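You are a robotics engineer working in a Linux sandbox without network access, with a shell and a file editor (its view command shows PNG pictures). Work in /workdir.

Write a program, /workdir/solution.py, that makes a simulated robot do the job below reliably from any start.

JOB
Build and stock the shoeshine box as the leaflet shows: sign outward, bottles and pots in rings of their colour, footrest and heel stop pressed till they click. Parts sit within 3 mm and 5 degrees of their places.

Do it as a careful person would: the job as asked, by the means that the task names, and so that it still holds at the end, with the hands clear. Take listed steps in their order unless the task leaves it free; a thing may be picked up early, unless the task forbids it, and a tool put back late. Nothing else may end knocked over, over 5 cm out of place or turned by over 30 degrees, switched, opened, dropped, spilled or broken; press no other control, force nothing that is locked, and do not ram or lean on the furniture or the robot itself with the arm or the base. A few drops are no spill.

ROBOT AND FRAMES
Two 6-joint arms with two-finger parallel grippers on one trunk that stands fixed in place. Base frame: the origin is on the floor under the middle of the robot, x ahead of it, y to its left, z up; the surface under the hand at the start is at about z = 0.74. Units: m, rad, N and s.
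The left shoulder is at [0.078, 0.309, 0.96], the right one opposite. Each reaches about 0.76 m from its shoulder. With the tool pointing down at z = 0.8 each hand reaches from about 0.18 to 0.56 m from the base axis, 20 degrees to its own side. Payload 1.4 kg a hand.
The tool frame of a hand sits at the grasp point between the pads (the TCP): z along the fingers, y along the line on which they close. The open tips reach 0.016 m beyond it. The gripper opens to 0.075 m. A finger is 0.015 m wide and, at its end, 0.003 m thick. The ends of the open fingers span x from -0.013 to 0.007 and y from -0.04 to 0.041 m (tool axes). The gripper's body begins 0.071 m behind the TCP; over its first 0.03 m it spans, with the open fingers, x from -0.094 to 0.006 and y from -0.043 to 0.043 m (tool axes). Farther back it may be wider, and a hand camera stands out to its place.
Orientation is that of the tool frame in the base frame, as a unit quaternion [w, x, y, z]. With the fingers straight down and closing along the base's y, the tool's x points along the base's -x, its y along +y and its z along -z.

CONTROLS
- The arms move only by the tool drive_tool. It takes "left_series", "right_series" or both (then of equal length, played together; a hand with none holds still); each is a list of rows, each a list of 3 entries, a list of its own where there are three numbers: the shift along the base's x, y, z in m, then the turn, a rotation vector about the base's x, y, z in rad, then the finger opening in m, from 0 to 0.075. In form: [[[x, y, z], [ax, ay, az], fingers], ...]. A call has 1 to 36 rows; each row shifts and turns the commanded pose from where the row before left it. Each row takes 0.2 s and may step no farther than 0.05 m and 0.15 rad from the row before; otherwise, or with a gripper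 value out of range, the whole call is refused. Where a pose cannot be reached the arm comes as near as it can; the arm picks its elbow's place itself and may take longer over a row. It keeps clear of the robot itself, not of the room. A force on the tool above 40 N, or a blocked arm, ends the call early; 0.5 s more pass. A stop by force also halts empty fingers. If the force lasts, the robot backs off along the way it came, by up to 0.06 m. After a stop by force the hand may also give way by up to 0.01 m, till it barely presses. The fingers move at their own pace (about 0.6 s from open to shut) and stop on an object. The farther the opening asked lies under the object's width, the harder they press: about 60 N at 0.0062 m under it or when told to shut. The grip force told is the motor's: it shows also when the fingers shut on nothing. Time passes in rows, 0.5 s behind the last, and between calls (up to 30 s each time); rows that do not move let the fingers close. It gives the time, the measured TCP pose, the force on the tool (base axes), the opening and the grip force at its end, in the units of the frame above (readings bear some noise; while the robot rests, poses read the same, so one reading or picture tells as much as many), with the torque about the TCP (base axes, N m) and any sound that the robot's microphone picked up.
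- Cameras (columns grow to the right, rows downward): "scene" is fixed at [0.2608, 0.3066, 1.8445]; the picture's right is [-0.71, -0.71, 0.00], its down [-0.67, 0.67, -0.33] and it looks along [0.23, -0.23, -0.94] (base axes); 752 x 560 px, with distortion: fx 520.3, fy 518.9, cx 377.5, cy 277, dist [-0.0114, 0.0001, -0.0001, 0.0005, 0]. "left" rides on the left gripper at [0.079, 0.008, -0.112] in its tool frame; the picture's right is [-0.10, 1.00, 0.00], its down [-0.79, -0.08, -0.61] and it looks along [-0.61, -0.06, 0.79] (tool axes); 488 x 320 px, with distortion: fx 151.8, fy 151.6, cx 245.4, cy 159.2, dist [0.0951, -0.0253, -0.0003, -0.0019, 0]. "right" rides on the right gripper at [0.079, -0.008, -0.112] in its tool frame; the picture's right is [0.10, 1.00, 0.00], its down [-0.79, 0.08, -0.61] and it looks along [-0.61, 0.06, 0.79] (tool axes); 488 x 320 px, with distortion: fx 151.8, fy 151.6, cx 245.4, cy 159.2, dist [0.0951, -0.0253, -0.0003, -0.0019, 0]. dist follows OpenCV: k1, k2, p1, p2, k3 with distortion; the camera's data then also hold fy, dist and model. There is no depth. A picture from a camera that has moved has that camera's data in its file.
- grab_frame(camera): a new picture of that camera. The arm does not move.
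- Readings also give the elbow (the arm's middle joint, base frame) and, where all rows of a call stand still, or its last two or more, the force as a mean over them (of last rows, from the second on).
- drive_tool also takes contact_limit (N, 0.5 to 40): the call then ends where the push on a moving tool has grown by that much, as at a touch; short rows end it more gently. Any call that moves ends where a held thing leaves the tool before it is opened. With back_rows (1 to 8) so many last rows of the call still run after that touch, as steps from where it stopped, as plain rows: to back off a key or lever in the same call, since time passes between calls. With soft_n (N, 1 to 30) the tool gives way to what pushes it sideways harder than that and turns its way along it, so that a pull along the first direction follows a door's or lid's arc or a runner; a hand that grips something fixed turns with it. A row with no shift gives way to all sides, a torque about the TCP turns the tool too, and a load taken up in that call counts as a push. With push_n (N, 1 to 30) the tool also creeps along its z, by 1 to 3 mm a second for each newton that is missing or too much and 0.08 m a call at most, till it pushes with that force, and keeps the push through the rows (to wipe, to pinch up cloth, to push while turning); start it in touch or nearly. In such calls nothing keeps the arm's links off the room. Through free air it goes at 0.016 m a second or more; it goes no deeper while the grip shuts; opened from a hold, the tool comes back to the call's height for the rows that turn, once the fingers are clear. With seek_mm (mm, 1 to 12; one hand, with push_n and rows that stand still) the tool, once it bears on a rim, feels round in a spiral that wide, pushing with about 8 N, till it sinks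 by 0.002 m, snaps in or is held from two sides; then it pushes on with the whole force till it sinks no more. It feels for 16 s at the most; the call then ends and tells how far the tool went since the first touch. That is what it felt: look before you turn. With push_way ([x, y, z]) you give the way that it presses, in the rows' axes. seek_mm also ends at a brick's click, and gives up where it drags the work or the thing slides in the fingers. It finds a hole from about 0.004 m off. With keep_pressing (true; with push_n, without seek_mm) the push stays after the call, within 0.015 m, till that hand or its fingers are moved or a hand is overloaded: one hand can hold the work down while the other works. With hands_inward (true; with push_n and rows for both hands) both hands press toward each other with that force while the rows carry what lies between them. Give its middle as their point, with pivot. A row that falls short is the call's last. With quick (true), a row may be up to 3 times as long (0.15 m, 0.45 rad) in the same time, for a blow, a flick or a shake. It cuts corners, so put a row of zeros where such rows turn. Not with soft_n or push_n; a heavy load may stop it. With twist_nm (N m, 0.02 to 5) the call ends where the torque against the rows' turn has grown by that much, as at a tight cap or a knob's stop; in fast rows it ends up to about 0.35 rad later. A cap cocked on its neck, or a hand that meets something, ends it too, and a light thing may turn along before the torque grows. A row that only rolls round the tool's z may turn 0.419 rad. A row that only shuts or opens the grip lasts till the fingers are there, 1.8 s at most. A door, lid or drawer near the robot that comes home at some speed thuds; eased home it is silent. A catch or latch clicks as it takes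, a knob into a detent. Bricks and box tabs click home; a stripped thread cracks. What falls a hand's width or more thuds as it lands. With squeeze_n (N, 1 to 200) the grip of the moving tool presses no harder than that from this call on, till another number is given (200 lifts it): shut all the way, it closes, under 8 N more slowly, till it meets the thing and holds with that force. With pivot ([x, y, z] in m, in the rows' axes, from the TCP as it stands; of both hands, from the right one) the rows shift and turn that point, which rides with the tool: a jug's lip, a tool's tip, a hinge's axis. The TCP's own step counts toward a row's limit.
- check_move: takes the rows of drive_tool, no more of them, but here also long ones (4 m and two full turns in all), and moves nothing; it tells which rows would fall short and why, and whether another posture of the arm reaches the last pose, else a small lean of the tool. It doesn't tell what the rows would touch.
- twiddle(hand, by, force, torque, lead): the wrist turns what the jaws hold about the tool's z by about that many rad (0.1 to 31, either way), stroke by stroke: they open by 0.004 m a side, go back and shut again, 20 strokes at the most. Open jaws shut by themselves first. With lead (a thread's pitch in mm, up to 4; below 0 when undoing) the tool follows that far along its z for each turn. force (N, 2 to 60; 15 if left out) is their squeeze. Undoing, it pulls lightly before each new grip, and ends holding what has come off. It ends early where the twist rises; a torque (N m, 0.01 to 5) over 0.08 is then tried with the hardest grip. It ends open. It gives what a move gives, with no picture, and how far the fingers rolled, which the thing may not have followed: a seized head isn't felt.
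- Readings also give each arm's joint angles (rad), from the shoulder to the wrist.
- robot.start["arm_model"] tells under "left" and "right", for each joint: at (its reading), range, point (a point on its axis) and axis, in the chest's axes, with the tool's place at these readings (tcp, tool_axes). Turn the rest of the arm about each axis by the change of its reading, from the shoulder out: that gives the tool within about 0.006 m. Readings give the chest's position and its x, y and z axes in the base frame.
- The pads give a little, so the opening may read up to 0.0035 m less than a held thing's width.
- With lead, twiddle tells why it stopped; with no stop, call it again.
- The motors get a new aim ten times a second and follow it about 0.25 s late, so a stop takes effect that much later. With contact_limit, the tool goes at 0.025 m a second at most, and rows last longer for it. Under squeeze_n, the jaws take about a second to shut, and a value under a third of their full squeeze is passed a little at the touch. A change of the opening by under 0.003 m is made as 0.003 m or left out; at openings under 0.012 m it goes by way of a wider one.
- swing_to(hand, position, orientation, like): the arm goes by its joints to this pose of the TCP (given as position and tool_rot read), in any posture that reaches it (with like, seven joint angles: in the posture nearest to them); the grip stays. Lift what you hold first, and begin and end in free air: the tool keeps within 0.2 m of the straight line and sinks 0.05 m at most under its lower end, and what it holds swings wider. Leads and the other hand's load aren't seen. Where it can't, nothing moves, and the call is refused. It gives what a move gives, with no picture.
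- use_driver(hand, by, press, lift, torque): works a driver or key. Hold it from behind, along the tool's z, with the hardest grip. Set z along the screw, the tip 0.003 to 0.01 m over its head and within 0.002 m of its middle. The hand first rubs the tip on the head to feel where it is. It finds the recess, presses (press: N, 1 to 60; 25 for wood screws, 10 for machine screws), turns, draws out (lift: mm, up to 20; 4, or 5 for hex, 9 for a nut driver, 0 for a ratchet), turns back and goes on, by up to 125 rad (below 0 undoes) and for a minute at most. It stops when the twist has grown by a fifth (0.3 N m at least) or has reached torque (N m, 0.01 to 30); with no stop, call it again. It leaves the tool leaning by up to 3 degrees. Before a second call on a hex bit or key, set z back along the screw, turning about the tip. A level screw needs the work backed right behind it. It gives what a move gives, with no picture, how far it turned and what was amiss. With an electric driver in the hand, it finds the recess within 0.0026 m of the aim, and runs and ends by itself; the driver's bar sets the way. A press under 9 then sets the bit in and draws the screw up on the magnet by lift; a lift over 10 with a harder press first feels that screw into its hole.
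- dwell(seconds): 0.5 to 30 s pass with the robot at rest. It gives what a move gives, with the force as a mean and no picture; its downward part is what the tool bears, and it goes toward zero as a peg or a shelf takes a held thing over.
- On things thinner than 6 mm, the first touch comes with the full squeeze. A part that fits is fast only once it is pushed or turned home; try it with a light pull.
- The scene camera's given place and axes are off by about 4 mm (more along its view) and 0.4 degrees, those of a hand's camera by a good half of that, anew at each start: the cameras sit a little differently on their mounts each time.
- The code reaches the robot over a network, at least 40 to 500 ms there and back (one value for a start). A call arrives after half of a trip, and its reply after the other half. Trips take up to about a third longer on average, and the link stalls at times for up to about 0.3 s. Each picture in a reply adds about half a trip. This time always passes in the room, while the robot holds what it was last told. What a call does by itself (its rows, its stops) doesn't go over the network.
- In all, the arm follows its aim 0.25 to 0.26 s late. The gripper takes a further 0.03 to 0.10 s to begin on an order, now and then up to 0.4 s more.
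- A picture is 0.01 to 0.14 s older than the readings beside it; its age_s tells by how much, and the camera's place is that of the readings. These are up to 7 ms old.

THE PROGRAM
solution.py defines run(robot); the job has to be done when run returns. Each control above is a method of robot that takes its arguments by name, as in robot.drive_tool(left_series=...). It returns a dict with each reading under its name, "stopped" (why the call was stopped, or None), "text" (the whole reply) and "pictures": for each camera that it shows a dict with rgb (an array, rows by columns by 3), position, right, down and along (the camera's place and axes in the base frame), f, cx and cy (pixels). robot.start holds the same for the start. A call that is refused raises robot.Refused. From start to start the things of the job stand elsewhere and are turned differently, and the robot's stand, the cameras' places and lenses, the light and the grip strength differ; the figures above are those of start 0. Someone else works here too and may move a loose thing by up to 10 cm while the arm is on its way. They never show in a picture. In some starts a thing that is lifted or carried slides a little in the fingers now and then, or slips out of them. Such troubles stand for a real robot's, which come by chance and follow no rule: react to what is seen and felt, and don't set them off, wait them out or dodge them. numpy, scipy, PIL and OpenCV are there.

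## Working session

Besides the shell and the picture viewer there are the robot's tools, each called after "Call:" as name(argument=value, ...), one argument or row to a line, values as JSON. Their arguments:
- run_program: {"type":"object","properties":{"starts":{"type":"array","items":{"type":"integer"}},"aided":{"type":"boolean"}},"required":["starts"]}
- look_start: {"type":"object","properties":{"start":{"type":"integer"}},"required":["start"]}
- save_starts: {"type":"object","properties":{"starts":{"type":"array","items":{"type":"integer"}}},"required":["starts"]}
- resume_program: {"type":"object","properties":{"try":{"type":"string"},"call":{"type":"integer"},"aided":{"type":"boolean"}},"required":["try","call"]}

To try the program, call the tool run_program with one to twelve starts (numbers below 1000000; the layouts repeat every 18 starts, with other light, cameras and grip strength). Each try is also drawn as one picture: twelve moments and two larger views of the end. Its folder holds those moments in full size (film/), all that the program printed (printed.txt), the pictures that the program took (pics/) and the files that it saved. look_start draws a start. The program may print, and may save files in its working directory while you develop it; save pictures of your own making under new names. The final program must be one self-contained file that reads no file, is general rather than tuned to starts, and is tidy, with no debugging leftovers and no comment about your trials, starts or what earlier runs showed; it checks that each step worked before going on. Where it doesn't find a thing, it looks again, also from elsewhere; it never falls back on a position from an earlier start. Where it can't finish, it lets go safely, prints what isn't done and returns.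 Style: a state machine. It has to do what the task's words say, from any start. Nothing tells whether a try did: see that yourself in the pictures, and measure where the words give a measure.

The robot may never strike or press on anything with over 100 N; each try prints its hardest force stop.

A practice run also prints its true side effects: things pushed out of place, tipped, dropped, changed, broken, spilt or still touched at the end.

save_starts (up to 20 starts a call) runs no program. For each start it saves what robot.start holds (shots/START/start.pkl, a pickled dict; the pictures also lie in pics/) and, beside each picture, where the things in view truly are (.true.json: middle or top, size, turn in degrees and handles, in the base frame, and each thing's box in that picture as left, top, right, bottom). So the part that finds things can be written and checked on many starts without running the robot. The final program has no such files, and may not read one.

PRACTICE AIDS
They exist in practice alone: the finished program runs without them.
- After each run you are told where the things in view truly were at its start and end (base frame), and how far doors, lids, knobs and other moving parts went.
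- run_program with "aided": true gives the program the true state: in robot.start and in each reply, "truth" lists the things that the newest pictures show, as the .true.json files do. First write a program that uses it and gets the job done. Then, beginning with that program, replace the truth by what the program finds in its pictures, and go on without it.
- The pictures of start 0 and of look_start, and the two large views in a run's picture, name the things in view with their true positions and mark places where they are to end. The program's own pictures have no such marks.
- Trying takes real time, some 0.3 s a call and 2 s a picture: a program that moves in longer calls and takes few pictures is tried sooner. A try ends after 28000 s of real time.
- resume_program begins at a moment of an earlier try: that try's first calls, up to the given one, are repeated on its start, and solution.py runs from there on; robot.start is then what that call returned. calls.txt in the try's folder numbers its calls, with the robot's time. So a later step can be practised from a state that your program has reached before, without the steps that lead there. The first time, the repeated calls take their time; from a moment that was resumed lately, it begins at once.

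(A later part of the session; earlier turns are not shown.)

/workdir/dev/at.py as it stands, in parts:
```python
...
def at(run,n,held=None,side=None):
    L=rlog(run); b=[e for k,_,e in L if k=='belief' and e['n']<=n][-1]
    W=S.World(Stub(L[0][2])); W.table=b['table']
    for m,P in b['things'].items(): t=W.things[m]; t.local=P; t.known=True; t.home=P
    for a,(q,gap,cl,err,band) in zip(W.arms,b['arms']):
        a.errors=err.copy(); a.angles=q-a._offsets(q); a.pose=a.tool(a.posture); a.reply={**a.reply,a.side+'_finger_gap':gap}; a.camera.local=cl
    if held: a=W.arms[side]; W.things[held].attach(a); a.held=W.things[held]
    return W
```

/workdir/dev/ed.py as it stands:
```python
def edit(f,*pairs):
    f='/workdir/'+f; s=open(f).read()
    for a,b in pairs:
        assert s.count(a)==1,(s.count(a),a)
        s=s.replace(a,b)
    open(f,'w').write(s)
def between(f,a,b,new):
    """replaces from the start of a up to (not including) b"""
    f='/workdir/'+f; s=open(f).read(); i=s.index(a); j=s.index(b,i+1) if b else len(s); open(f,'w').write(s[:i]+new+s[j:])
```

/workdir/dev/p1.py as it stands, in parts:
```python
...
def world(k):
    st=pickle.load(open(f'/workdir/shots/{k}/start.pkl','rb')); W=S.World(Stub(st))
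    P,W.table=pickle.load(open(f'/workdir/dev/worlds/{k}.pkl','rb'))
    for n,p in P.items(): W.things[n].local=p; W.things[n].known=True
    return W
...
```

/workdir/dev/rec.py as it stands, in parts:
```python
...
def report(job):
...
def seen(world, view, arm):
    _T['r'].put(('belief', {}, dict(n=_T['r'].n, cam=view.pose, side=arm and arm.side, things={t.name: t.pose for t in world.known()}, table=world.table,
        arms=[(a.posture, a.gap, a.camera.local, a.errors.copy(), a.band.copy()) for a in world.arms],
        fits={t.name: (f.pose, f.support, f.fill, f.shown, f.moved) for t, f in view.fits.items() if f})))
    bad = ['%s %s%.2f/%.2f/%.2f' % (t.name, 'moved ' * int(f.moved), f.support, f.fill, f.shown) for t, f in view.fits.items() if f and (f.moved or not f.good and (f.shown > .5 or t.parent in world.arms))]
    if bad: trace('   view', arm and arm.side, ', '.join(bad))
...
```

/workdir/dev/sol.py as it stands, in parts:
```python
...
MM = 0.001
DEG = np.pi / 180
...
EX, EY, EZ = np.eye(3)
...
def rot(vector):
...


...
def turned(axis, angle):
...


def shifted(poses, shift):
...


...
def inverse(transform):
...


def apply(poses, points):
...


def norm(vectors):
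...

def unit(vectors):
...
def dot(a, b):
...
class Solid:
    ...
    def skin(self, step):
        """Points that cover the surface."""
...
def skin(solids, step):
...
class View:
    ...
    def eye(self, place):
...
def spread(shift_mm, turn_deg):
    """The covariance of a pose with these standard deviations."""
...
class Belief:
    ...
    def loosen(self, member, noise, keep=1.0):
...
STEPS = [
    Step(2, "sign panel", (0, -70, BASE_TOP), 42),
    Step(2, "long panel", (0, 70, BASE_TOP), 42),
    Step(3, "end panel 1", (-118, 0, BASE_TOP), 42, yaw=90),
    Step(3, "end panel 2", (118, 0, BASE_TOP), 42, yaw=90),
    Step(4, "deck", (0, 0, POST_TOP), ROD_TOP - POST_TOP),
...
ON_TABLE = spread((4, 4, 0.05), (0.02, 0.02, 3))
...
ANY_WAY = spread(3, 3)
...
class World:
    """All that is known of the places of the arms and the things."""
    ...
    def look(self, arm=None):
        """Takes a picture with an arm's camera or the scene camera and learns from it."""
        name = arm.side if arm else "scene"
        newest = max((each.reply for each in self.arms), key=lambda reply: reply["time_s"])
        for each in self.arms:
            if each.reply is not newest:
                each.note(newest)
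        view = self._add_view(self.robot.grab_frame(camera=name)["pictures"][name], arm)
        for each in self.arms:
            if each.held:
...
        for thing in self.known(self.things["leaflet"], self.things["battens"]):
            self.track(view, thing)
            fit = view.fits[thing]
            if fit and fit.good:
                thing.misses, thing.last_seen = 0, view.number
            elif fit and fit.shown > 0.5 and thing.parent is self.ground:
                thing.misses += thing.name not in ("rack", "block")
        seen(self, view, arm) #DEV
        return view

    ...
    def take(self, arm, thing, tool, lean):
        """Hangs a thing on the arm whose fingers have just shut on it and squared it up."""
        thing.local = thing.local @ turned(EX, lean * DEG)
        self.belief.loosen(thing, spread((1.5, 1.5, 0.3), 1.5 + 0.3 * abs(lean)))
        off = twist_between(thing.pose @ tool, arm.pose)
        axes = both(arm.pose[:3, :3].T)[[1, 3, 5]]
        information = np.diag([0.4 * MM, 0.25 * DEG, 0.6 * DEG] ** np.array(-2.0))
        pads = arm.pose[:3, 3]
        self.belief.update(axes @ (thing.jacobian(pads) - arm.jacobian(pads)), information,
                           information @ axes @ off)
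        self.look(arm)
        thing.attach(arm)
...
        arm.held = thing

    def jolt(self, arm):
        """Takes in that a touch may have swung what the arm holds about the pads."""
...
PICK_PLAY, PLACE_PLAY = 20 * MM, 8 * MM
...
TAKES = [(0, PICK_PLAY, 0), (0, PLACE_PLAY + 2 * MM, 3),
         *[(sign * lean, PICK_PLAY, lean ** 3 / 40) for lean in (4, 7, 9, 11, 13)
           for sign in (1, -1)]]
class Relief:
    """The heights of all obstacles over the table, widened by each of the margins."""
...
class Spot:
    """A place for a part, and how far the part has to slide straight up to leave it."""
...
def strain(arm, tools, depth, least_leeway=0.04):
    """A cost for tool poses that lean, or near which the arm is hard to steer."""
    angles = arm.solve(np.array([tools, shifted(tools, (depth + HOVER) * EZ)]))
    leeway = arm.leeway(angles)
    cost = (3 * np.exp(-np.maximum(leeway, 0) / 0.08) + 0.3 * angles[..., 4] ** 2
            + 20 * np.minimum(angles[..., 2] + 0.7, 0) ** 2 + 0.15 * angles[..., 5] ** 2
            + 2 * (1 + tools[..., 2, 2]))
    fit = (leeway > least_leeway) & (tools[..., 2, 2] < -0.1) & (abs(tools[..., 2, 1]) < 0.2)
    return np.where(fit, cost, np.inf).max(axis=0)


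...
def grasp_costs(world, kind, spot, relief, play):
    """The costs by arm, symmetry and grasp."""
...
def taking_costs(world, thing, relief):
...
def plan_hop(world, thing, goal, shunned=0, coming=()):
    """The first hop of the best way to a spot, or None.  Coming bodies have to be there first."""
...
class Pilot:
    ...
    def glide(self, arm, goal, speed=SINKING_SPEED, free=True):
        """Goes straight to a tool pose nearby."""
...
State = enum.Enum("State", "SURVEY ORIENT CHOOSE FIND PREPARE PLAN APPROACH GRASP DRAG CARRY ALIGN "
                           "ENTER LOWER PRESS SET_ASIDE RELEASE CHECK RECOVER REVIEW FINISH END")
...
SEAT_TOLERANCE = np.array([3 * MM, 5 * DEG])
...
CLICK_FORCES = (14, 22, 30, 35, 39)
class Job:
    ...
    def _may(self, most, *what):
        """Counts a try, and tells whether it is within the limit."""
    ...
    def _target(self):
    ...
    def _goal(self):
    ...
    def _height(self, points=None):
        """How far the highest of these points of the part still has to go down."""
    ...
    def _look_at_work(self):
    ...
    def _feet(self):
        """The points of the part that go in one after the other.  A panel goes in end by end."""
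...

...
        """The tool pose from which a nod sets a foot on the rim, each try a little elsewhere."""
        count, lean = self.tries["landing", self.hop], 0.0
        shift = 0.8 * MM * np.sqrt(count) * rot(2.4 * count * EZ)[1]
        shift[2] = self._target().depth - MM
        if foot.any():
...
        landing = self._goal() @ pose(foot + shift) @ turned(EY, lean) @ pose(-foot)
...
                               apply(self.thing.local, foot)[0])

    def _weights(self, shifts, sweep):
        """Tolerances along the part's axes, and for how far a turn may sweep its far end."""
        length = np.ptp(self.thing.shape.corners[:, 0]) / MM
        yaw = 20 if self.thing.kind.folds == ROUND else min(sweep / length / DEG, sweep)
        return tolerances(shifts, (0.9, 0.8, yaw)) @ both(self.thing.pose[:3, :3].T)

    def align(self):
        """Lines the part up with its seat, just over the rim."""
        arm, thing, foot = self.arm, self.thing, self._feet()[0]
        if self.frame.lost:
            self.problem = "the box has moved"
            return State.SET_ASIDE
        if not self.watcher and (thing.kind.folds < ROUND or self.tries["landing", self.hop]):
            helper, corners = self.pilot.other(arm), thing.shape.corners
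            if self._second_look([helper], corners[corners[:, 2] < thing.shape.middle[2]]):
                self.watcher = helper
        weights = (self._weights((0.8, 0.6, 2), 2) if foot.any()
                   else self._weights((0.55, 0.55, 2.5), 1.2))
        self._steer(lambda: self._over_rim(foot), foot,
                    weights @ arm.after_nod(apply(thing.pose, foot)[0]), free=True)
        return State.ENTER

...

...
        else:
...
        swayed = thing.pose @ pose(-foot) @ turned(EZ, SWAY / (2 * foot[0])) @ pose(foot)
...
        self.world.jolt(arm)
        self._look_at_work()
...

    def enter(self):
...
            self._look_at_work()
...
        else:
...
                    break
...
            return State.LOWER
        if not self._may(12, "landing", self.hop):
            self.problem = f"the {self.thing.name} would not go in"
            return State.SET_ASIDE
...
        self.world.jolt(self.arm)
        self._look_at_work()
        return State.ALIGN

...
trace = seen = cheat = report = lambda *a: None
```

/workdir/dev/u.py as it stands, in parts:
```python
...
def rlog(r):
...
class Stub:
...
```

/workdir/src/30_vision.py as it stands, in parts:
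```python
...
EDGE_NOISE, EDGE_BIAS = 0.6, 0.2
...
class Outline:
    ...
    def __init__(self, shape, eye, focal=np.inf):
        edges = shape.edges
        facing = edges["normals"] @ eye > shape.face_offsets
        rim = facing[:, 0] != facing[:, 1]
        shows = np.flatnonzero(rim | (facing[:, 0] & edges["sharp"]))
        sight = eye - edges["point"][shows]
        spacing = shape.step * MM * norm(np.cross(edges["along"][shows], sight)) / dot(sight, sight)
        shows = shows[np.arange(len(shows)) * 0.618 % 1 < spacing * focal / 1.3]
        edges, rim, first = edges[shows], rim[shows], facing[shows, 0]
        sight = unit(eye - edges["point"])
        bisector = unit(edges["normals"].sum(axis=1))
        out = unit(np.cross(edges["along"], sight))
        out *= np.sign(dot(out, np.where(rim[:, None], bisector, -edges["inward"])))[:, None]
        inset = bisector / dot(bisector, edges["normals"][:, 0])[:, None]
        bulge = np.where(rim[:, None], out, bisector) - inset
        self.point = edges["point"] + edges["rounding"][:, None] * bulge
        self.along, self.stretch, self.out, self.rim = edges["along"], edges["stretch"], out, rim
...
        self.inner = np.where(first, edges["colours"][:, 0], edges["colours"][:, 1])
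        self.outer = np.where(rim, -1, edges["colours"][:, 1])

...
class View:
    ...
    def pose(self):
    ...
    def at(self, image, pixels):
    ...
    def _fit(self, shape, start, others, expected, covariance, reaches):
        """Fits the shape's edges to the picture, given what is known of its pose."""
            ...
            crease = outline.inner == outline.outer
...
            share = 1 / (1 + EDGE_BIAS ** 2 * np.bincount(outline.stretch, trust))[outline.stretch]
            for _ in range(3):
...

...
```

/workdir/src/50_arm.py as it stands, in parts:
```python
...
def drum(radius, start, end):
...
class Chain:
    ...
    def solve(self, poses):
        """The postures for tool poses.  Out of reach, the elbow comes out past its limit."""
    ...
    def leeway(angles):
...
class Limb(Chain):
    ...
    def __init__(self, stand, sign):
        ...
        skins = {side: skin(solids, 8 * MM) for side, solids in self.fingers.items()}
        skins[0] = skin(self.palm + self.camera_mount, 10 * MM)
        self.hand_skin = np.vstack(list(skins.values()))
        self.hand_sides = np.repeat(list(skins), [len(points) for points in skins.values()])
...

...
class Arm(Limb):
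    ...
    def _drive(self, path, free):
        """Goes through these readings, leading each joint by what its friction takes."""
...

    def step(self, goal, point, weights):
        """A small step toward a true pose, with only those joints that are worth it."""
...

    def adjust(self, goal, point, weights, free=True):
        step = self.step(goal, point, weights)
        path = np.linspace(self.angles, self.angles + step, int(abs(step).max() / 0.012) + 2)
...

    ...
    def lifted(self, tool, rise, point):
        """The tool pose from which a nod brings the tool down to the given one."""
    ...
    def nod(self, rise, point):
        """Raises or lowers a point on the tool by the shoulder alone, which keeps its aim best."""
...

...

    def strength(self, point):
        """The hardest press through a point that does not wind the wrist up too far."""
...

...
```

```bash
cd /workdir/dev && export OMP_NUM_THREADS=1 OPENBLAS_NUM_THREADS=1 && cat > /tmp/e.py <<'E'
import sys; sys.path.insert(0,'/workdir/dev')
from ed import *
edit('src/50_arm.py',
('''        berths = [drum(23, (x, -40, -88), (x, 40, -88)) for x in (-88, 0)]
        skins[0] = skin(self.palm + self.camera_mount + berths, 10 * MM)
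''','''        skins[0] = skin(self.palm + self.camera_mount, 10 * MM)
'''),('    def _step(self','    def step(self'),('step = self._step(goal, point','step = self.step(goal, point'))
between('src/50_arm.py','    def feel_down(','    def strength(','''    def feel_way(self, early, goal, sway):
        """Goes slowly past one pose to another, swaying ever wider so as to find an opening."""
        share = np.linspace(0, 1, 31)[1:, None]
        early, goal = self.solve(np.array([early, goal]))
        self._drive(self.angles + np.sqrt(share) * (early - self.posture) + share * (goal - early)
                    + (1 + share) * np.sin(5 * np.pi * share) * sway, False)

''')
edit('src/30_vision.py',
('''        self.inner = np.where(first''','''        slant = dot(np.where(first[:, None], *edges["normals"].swapaxes(0, 1)), sight)
        self.mirroring = rim & edges["sharp"] & (slant < 0.13)
        self.inner = np.where(first'''),
('''            trust = np.minimum(1, quality / 0.3) * np.where(crease, 0.3, 1) / EDGE_NOISE ** 2
''','''            trust = (np.minimum(1, quality / 0.3) / EDGE_NOISE ** 2
                     * np.select([outline.mirroring, crease], [0.01, 0.3], 1))
'''))
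edit('src/60_world.py',
('IN_HAND = spread((3, 0.2, 3), (1.5, 4, 1.5))','IN_HAND = spread((3, 0.2, 3), (0.3, 5, 0.7))'),
('self.belief.loosen(each.held, spread(0.1, 0.15))','self.belief.loosen(each.held, IN_HAND / 30 ** 2)'),
('[0.5 * MM, 1.0 * DEG, 1.0 * DEG]','[0.4 * MM, 0.25 * DEG, 0.6 * DEG]'),
('self.belief.loosen(thing, spread(0.3, 0.7))','self.belief.loosen(thing, spread(0.3, (0.2, 0.7, 0.5)))'))
between('src/90_job.py','    def _over_rim(','    def _weights(','''    def _over_rim(self, foot):
        """The tool pose from which a nod sets a foot on the rim, each try a little elsewhere."""
        count, lean = self.tries["landing", self.hop], 0.0
        shift = 0.8 * MM * np.sqrt(count) * rot(2.4 * count * EZ)[1]
        shift[2] = self._target().depth - MM
        if foot.any():
            shift[0], lean = -3 * MM * np.sign(foot[0]), PANEL_LEAD / (2 * foot[0])
        landing = self._goal() @ pose(foot + shift) @ turned(EY, lean) @ pose(-foot)
        return self.arm.lifted(landing @ inverse(self.thing.local), AIM_HEIGHT,
                               apply(self.thing.local, foot)[0])

''')
between('src/90_job.py','    def _goes_in(','        if not self._may(12','''    def _sunk(self, points=None):
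        """How far all these points of the part have passed the rim."""
        return self._target().depth - self._height(points)

    def _feel_in(self, foot):
        """Feels an end of a panel into its slot.  The second end follows as the panel levels."""
        arm, thing, point = self.arm, self.thing, apply(self.thing.local, foot)[0]
        if self._sunk(-foot) > ENTERED:
            back = -1.5 * MM * unit(foot)
            goal = self._goal() @ pose(back + (self._target().depth - 9 * MM) * EZ)
            early = thing.pose @ pose((inverse(thing.pose) @ goal)[0, 3] * EX)
            way = [place @ inverse(thing.local) for place in (early, goal)]
        else:
            way = [arm.lifted(arm.pose, self._sunk(foot) + rise, point) for rise in (MM, -7 * MM)]
        swayed = thing.pose @ pose(-foot) @ turned(EZ, SWAY / (2 * foot[0])) @ pose(foot)
        arm.feel_way(*way, arm.step(swayed @ inverse(thing.local), apply(thing.pose, foot)[0],
                                    self._weights((1, 0.4, 0.7), 8)))
        self.world.jolt(arm)
        self._look_at_work()
        trace("entered", self._sunk(foot) / MM, self._sunk(-foot) / MM, report(self)) #DEV
        return self._sunk(foot) > ENTERED

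    def enter(self):
        """Lets the part down a little way into its seat, or else lifts it off again."""
        feet = self._feet()
        if len(feet) == 1:
            self.arm.nod(self._sunk() - 9 * MM, self.thing.local[:3, 3])
            self._look_at_work()
            trace("entered", self._sunk() / MM, report(self)) #DEV
        else:
            for foot in feet:
                if not (self._feel_in(foot) or self._feel_in(foot)):
                    break
        if self._sunk() > min(ENTERED, self._target().depth / 2):
            return State.LOWER
''')
edit('src/90_job.py',
('AIM_HEIGHT, PANEL_LEAD, SWAY = 6 * MM, 9 * MM, 3.2 * MM','AIM_HEIGHT, ENTERED, PANEL_LEAD, SWAY = 6 * MM, 3 * MM, 9 * MM, 2.6 * MM'),
('self._over_rim(foot, AIM_HEIGHT)','self._over_rim(foot)'),
('''        rise = self._target().depth + AIM_HEIGHT - min(map(self._height, self._feet()))
        self.pilot.glide(self.arm, shifted(self.arm.pose, max(rise, AIM_HEIGHT) * EZ), 0.03, False)
''','''        rise = AIM_HEIGHT + 1.4 * max(0, *map(self._sunk, feet))
        self.pilot.glide(self.arm, shifted(self.arm.pose, rise * EZ), 0.03, free=False)
'''))
E
python3 /tmp/e.py && cd .. && ./build.sh dev/rec.py dev/lim.py && cd dev && cat > /tmp/w.py <<'E'
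import sys; sys.path.insert(0,'/workdir/dev')
from at import *
from sol import *
W=at('020_start5',83); th=W.things['long panel']; a=W.arms[0]; print(th.pose[:3,3]*1e3,a.stand.pose[:3,3]*1e3,W.things['leaflet'].pose[:3,3]); rel=Relief(W,th)
T=taking_costs(W,th,rel)
for (lean,play,c),t in zip(TAKES,T):
    tools=th.pose@turned(EX,lean*DEG)@th.kind.symmetries[:,None]@th.kind.grasps['tool']
    print(lean,'%.1f'%(t[0].min()-c),'strain %.1f'%strain(a,tools,0).min(),'leeway %.2f'%a.leeway(a.solve(tools)).max(), np.isfinite(t[0]).sum())
seat=Spot(W.things['frame'].pose@STEPS[1].seat,.042); G=grasp_costs(W,th.kind,seat,rel,PLACE_PLAY).min(1); print(G.min(1), (G+T.min(axis=(0,2))).min(1))
h=plan_hop(W,th,seat); print(h and (h.cost,h.lean,h.final))
E
python3 /tmp/w.py; grep -n "def dauber_shape" -A8 ../src/20_shapes.py;  grep -n "def bottle_shape" -A8 ../src/20_shapes.py
```

```text
[634.54 481.14 743.83] [ 60. 300. 960.] [0.72 0.1  0.74]
0 inf strain inf leeway -0.20 0
0 inf strain inf leeway -0.20 0
4 inf strain inf leeway -0.20 0
-4 inf strain inf leeway -0.20 0
7 inf strain inf leeway -0.03 0
-7 inf strain inf leeway -0.20 0
9 3.7 strain 2.7 leeway 0.20 16
-9 inf strain inf leeway -0.20 0
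11 inf strain inf leeway 0.34 0
-11 inf strain inf leeway -0.20 0
13 inf strain inf leeway 0.45 0
-13 inf strain inf leeway -0.20 0
[0.43  inf] [23.55   inf]
(np.float64(23.550471088997003), 9, np.True_)
244:def dauber_shape():
245-    shape = Shape("beech", 2, 4)
246-    shape.lathe([(10.5, 0, "bristle"), (12.3, 2, "bristle"), (12.3, 16, None),
247-                 (12.3, 58, None), (7, 67, None)], lids=(True, False))
248-    return shape.lathe([(7, 67, None), (8.4, 90, None), (6, 96, None)], lids=(False, True))
249-
250-
251-def pillar_shape():
252-    shape = Shape("blue", 2, 4).lathe([(11.85, 0, None), (11.85, 70, None)])
237:def bottle_shape(colour):
238-    shape = Shape(colour, 2, 5)
239-    shape.lathe([(13, 0, None), (14.9, 2, None), (14.9, 19, "label"), (14.9, 44.5, None),
240-                 (14.9, 69, None), (11.3, 77, None)], lids=(True, False))
241-    return shape.lathe([(11.3, 77, None), (11.3, 94, None), (10.3, 95, None)], lids=(False, True))
242-
243-
244-def dauber_shape():
245-    shape = Shape("beech", 2, 4)
```

```bash
cd /workdir/dev && export OMP_NUM_THREADS=1 OPENBLAS_NUM_THREADS=1 && python3 - <<'E'
from ed import *
edit('src/70_planner.py',('abs(tools[..., 2, 1]) < 0.2)','abs(tools[..., 2, 1]) < 0.26)'))
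edit('dev/rec.py',('table=world.table,','table=world.table, stands=[a.stand.local for a in world.arms],'))
edit('dev/at.py',("    for a,(q,gap","    for a,P in zip(W.arms,b.get('stands',[])): a.stand.local=P\n    for a,(q,gap"))
E
cat > lo.py <<'E'
# held part against its seat, and the nearest body to the hand
from at import *
from sol import *
run,name=sys.argv[1:3]; a,b=map(int,sys.argv[3:5]); L=rlog(run); W=World(Stub(L[0][2])); C={n:t.shape for n,t in W.things.items()}
for n,kw,e in L:
    if n=='op' and e['name']=='take': side=e['args'][0][1]
    if n=='grab_frame': T=e.get('truth',[])
    if n=='belief' and a<=e['n']<=b and e['side']==side:
        i=side=='right'; arm=W.arms[i]; q,gap,cl=e['arms'][i][:3]; H=e['cam']@inverse(cl); P=e['things'][name]
        st=min([s for s in STEPS if s.name[:6]==name[:6] and s.name[-4:-2]==name[-4:-2]],key=lambda s:norm((e['things']['frame']@s.seat-P)[:2,3]))
        G=e['things'][st.guide]@inverse(next((s.seat for s in STEPS if s.name==st.guide),np.eye(4)))@st.seat
        pts=apply(H,arm.hand_skin+np.outer(arm.hand_sides*gap/2,EY))
        d,m=min((min((apply(inverse(Q),pts)@s.planes[:,:3].T+s.planes[:,3]).max(1).min() for s in C[m].solids),m) for m,Q in e['things'].items() if m!=name)
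        t=min(T,key=lambda t:norm(t['centre']-apply(P,C[name].middle)[0]),default=None)
        print(e['n'],np.round((P-G)[:3,3]*1e3,1),'tilt',np.round(P[:2,2]*57,1),'near %s %.1f'%(m,d*1e3),t and (t['tilt'],np.round((apply(P,C[name].middle)[0]-t['centre'])*1e3,0).tolist()))
E
python3 lo.py 020_start9 "dauber 1" 596 608; python3 lo.py 020_start9 "dauber 2" 652 670;  python3 lo.py 020_start9 "black bottle" 497 520
```

```text
596 [-1.7  0.5 42.8] tilt [ 1.6 -0.7] near white bottle 27.6 (2, [-1.0, 0.0, 1.0])
598 [-1.7  0.3 41.7] tilt [ 0.7 -0.3] near white bottle 27.6 (1, [-1.0, 1.0, 0.0])
600 [ 2.1 -0.6 33.1] tilt [-0.9  0.3] near white bottle 21.2 (2, [2.0, -1.0, -0.0])
602 [ 1.9 -0.7 33.5] tilt [-0.8  0.4] near white bottle 21.4 (2, [2.0, 0.0, -0.0])
604 [ 2.7 -1.  33. ] tilt [-1.2  0.6] near white bottle 21.1 (1, [2.0, 0.0, -1.0])
606 [ 2.6 -0.8 33.7] tilt [-1.2  0.6] near white bottle 21.4 (2, [2.0, 0.0, 0.0])
608 [ 2.6 -0.8 33.8] tilt [-0.5  0.2] near white bottle 21.1 (2, [3.0, -0.0, 0.0])
653 [-0.6  1.1 52.3] tilt [-0.4 -0.1] near frame 22.1 (0, [1.0, 1.0, -0.0])
655 [ 0.5  1.6 55.6] tilt [-0.6 -0.3] near frame 24.2 (1, [1.0, -0.0, 0.0])
657 [-0.8  0.2 46.6] tilt [-0.1  0.3] near frame 18.7 (0, [-0.0, 1.0, 0.0])
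659 [ 1.6 -0.4 11.4] tilt [-0.2 -0.4] near frame 8.5 (1, [0.0, 1.0, -0.0])
661 [ 1.7 -0.4  8.4] tilt [-0.3 -0.5] near frame 8.4 (1, [-0.0, 1.0, -0.0])
663 [ 1.6 -0.   9.1] tilt [-0.3 -0.5] near frame 8.7 (1, [-0.0, 1.0, 1.0])
665 [ 0.6 -2.1  8. ] tilt [-0.1 -0.1] near frame 7.4 (0, [0.0, 0.0, 1.0])
667 [ 2.2 -0.4  9. ] tilt [-0.4 -0.4] near frame 8.5 (1, [1.0, 1.0, 1.0])
669 [ 0.6 -2.4  7.3] tilt [-0.1  0. ] near frame 7.2 (1, [0.0, 1.0, 1.0])
497 [ 1.9  0.7 55.5] tilt [-0.5  0.1] near brown bottle 44.4 (1, [-1.0, 1.0, 0.0])
499 [ 1.6 -1.6 55.7] tilt [-0.6  0.3] near brown bottle 44.2 (1, [-0.0, 1.0, 1.0])
501 [-0.5  0.1 47.2] tilt [ 0.3 -0.3] near brown bottle 39.3 (0, [-1.0, 1.0, 0.0])
503 [-0.  -1.  10.9] tilt [-0.2  0.1] near brown bottle 19.9 (1, [-1.0, 1.0, -0.0])
505 [ 1.1 -0.8  6.4] tilt [-0.4  0.1] near brown bottle 18.9 (1, [-1.0, 1.0, 0.0])
507 [ 2.1 -0.6  6.4] tilt [-0.8 -0.1] near brown bottle 19.6 (1, [-1.0, 1.0, 0.0])
509 [ 1.7 -0.4  5.7] tilt [-0.7 -0.1] near brown bottle 19.8 (1, [-0.0, 0.0, -0.0])
511 [-0.8  1.4  3.2] tilt [-0.3 -0.4] near brown bottle 20.6 (1, [-0.0, 1.0, 0.0])
513 [ 1.7 -0.5  3.7] tilt [-0.8  0.5] near brown bottle 21.0 (2, [-0.0, 1.0, -0.0])
515 [ 1.6 -0.4  3.5] tilt [-0.7  0.5] near brown bottle 20.8 (2, [-0.0, -0.0, 0.0])
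517 [-0.8  1.  -0. ] tilt [-0.4  0.3] near brown bottle 22.5 (1, [-0.0, 0.0, -0.0])
519 [0.9 1.1 0.3] tilt [-0.9  0.2] near brown bottle 22.5 (2, [-0.0, 0.0, 0.0])
```

```bash
cd /workdir/dev && export OMP_NUM_THREADS=1 OPENBLAS_NUM_THREADS=1 && python3 jm.py 020_start9 "black bottle" 498 518 | grep peak | sed -E 's/ptp \[[^]]*\]//'; python3 jm.py 020_start9 "dauber 2" 656 668 | grep peak | sed -E 's/ptp \[[^]]*\]//'; cat > /tmp/w.py <<'E'
import sys; sys.path.insert(0,'/workdir/dev')
from u import *
for n,kw,e in rlog('020_start9'):
    if n=='belief' and e['n'] in (499,570,655):
        q,_,_,_,band=e['arms'][e['side']=='right']; print(e['n'],e['side'],q,np.rint(band.T*1e3).tolist())
E
python3 /tmp/w.py
```

```text
498 10 peak [  2 -10 -13   1 -47 -80]  got [  1   0  -1   1 -26 -59]
500 8 peak [  2  53 -13   1  -2  -5]  got [ 3 17  0  1 -1  0]
502 11 peak [   3   32  151 -185  -24   -5]  got [   1   -1  147 -157   -2    0]
504 6 peak [ 10  35  14 -42 -23 -23]  got [  1   5  10 -16   1  -6]
506 10 peak [  2 -10 -13   1 -39 -79]  got [  0  -1   0   1 -14 -59]
508 7 peak [  2  41 -13   1  -2  -5]  got [0 2 0 0 0 0]
510 6 peak [ 2 28 10 30  0 -4]  got [ 0  0  9  0  1 -1]
512 14 peak [  16  -10  -13    1  -71 -129]  got [   8   -1    0    0  -49 -107]
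514 7 peak [  2  36 -13   1  -2  -5]  got [0 0 1 0 1 1]
516 6 peak [ 2 27 10 30  3 -5]  got [ 0  0 13 -6  0  0]
518 8 peak [  2 -10 -13   1 -33 -55]  got [  0  -2   2  -1  -6 -35]
656 8 peak [ -4  45 -13   5   0  -3]  got [ 0 16  2 -1  0  2]
658 11 peak [ -10   66   91 -151   21  -19]  got [  -6   37   84 -131    8   -2]
660 7 peak [  4  34  15 -33 -19 -19]  got [  1   1  14 -18  -1   0]
662 6 peak [  4  33 -41  31 -19 -19]  got [ 1  1 -3  4  0  0]
664 7 peak [ -3   7   4  41 -16  -2]  got [-1 -1  1  7 -4  0]
666 6 peak [  4  32 -37 -30 -17 -21]  got [ 0  1 -1 -7  0 -1]
668 7 peak [ -3   7   4  41 -16  -2]  got [ 0 -1  2  7 -3  0]
499 left [-0.57  0.86 -0.63 -0.58 -0.1  -0.27] [[2.0, -1.0, -11.0, 3.0, -2.0, -5.0], [6.0, 17.0, 19.0, 28.0, 20.0, 17.0]]
570 left [-0.5   0.76 -0.41 -0.63 -0.19 -0.57] [[2.0, 10.0, -18.0, 7.0, -0.0, -4.0], [7.0, 19.0, 19.0, 28.0, 23.0, 16.0]]
655 right [ 0.74  0.85 -0.43 -1.13  0.57  0.56] [[-4.0, -3.0, -12.0, 7.0, -1.0, -3.0], [4.0, 14.0, 22.0, 24.0, 15.0, 15.0]]
```

```bash
cd /workdir && ls && wc -l src/* && cat build.sh && cat dev/lim.py && cat dev/rec.py
```

```text
build.sh
dev
lt.py
mont.py
pics
runs
shots
solution.py
src
start0
v
   148 src/10_geometry.py
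   282 src/20_shapes.py
   354 src/30_vision.py
   106 src/40_belief.py
   386 src/50_arm.py
   138 src/55_kinds.py
   391 src/60_world.py
   218 src/70_planner.py
   168 src/80_pilot.py
   498 src/90_job.py
  2689 total
#!/bin/bash
# usage: build.sh [dev tail files]   (no argument: the final program, lines marked #DEV stripped)
cd /workdir
(cat src/*.py; echo "trace = seen = cheat = report = lambda *a: None") > dev/sol.py
if [ -n "$1" ]; then cat src/*.py "$@" > solution.py; else cat src/*.py | grep -v '#DEV' > solution.py; fi
_T['limit']=2200


# ---- dev wrapper
import pickle as _pickle, time as _time, traceback as _tb
_real_run = run
_T = {}
def _fmt(a):
    if isinstance(a, (float, np.floating)): return '%.2f' % a
    if isinstance(a, (np.ndarray, list)) and len(a) and not isinstance(a[0], str): return '[' + ' '.join('%.*f' % (1 if abs(np.asarray(a, float)).max() > 1.5 else 2, x) for x in np.ravel(a)) + ']'
    return str(a)
def trace(*a):
    r = _T['r']; r.put(('trace', {}, dict(n=r.n, a=a[:3]))) if a[0] == '==' else 0; _T['f'].write('%d %.0fs ' % (r.n, r.t) + ' '.join(_fmt(x) for x in a) + '\n'); _T['f'].flush()
_TN = {'box frame': 'frame', 'well deck': 'deck', 'buffing brush': 'brush', 'round dauber': 'dauber'}
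def _true(th):
    c = [t for t in _T['r'].truth if th.name.startswith(_TN.get(t['name'], t['name'].replace(' dye', '').replace(' cream', '')))]
    t = min(c, key=lambda t: norm(t['centre'] - th.middle), default=None)
    return t if t and norm(t['centre'] - th.middle) < 0.03 else None
def report(job):
    g = job.things[job.step.guide if job.hop.final else 'frame']; a, b = _true(job.thing), _true(g)
    sd = np.sqrt(np.diag(job.world.belief.doubt(job.thing.against(g))))[:3] / MM
    f = job.world.views[-1].fits.get(job.thing)
    o = 'sd' + _fmt(sd) + (' fit %.2f' % f.support if f else ' nofit')
    if a and b: o += ' err' + _fmt((job.thing.middle - g.middle - a['centre'] + b['centre']) / MM + 1e-9) + ' tilt %s' % a['tilt']
    return o
def cheat(job):
    t = _true(job.frame)
    if t and job.frame.pose[:2, 0] @ [np.cos(t['yaw'] * DEG), np.sin(t['yaw'] * DEG)] < 0:
        trace('CHEAT flip'); job.world.turn_round(job.frame)
def seen(world, view, arm):
    _T['r'].put(('belief', {}, dict(n=_T['r'].n, cam=view.pose, side=arm and arm.side, things={t.name: t.pose for t in world.known()}, table=world.table, stands=[a.stand.local for a in world.arms],
        arms=[(a.posture, a.gap, a.camera.local, a.errors.copy(), a.band.copy()) for a in world.arms],
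        fits={t.name: (f.pose, f.support, f.fill, f.shown, f.moved) for t, f in view.fits.items() if f})))
    bad = ['%s %s%.2f/%.2f/%.2f' % (t.name, 'moved ' * int(f.moved), f.support, f.fill, f.shown) for t, f in view.fits.items() if f and (f.moved or not f.good and (f.shown > .5 or t.parent in world.arms))]
    if bad: trace('   view', arm and arm.side, ', '.join(bad))
def _enc(a): return ('#arm', a.side) if isinstance(a, Arm) else ('#thing', a.name) if isinstance(a, Thing) else ('#ground', 0) if isinstance(a, Ground) else a
def _wrap(name):
    f = getattr(World, name)
    def g(self, *a, **kw):
        top = not _T.get('depth'); _T['depth'] = _T.get('depth', 0) + 1
        if top: _T['r'].put(('op', {}, dict(name=name, args=[_enc(x) for x in a], kw={k: _enc(x) for k, x in kw.items()})))
        try: return f(self, *a, **kw)
        finally: _T['depth'] -= 1
    setattr(World, name, g)
for _n in 'forget look confirm find_again find_all take leave lose turn_round pin write_off'.split():
    if hasattr(World, _n): _wrap(_n)
class _Rec:
    def __init__(s, robot):
        s._r = robot; s.Refused = robot.Refused; s.start = robot.start; s.truth = robot.start.get('truth', []); s.t = 0
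        s.f = open('log.pkl', 'wb'); s.n = 0; s.put(('start', {}, robot.start))
    def put(s, e):
        if e[0] == 'grab_frame': e = (e[0], e[1], {**e[2], 'n': s.n, 'pictures': {k: {**p, 'rgb': None} for k, p in e[2]['pictures'].items()}})
        _pickle.dump(e, s.f); s.f.flush()
    def __getattr__(s, name):
        def call(**kw):
            r = getattr(s._r, name)(**kw); s.n += 1; s.put((name, kw, r)); s.t = r.get('time_s', s.t)
            if name == 'grab_frame': s.truth = r.get('truth', [])
            else:
                x = [l for l in r['text'].split('\n') if l.strip() and not l.startswith(('left_', 'right_', 'chest', 'time_s', 'left joints', 'right joints', 'stops so far'))]
                if x: trace('   text', ' / '.join(x)[:200])
            if s.t > _T.get('limit', 2500): raise SystemError('dev time limit')
            return r
        return call
def run(robot):
    r = _T['r'] = _Rec(robot); _T['f'] = open('trace.txt', 'w'); t = _time.time(); c = _time.process_time()
    try: _real_run(r)
    except Exception: print('limit' if 'dev time' in _tb.format_exc() else _tb.format_exc()[-700:])
    print('calls', r.n, 'real %.0f cpu %.0f' % (_time.time() - t, _time.process_time() - c))
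```

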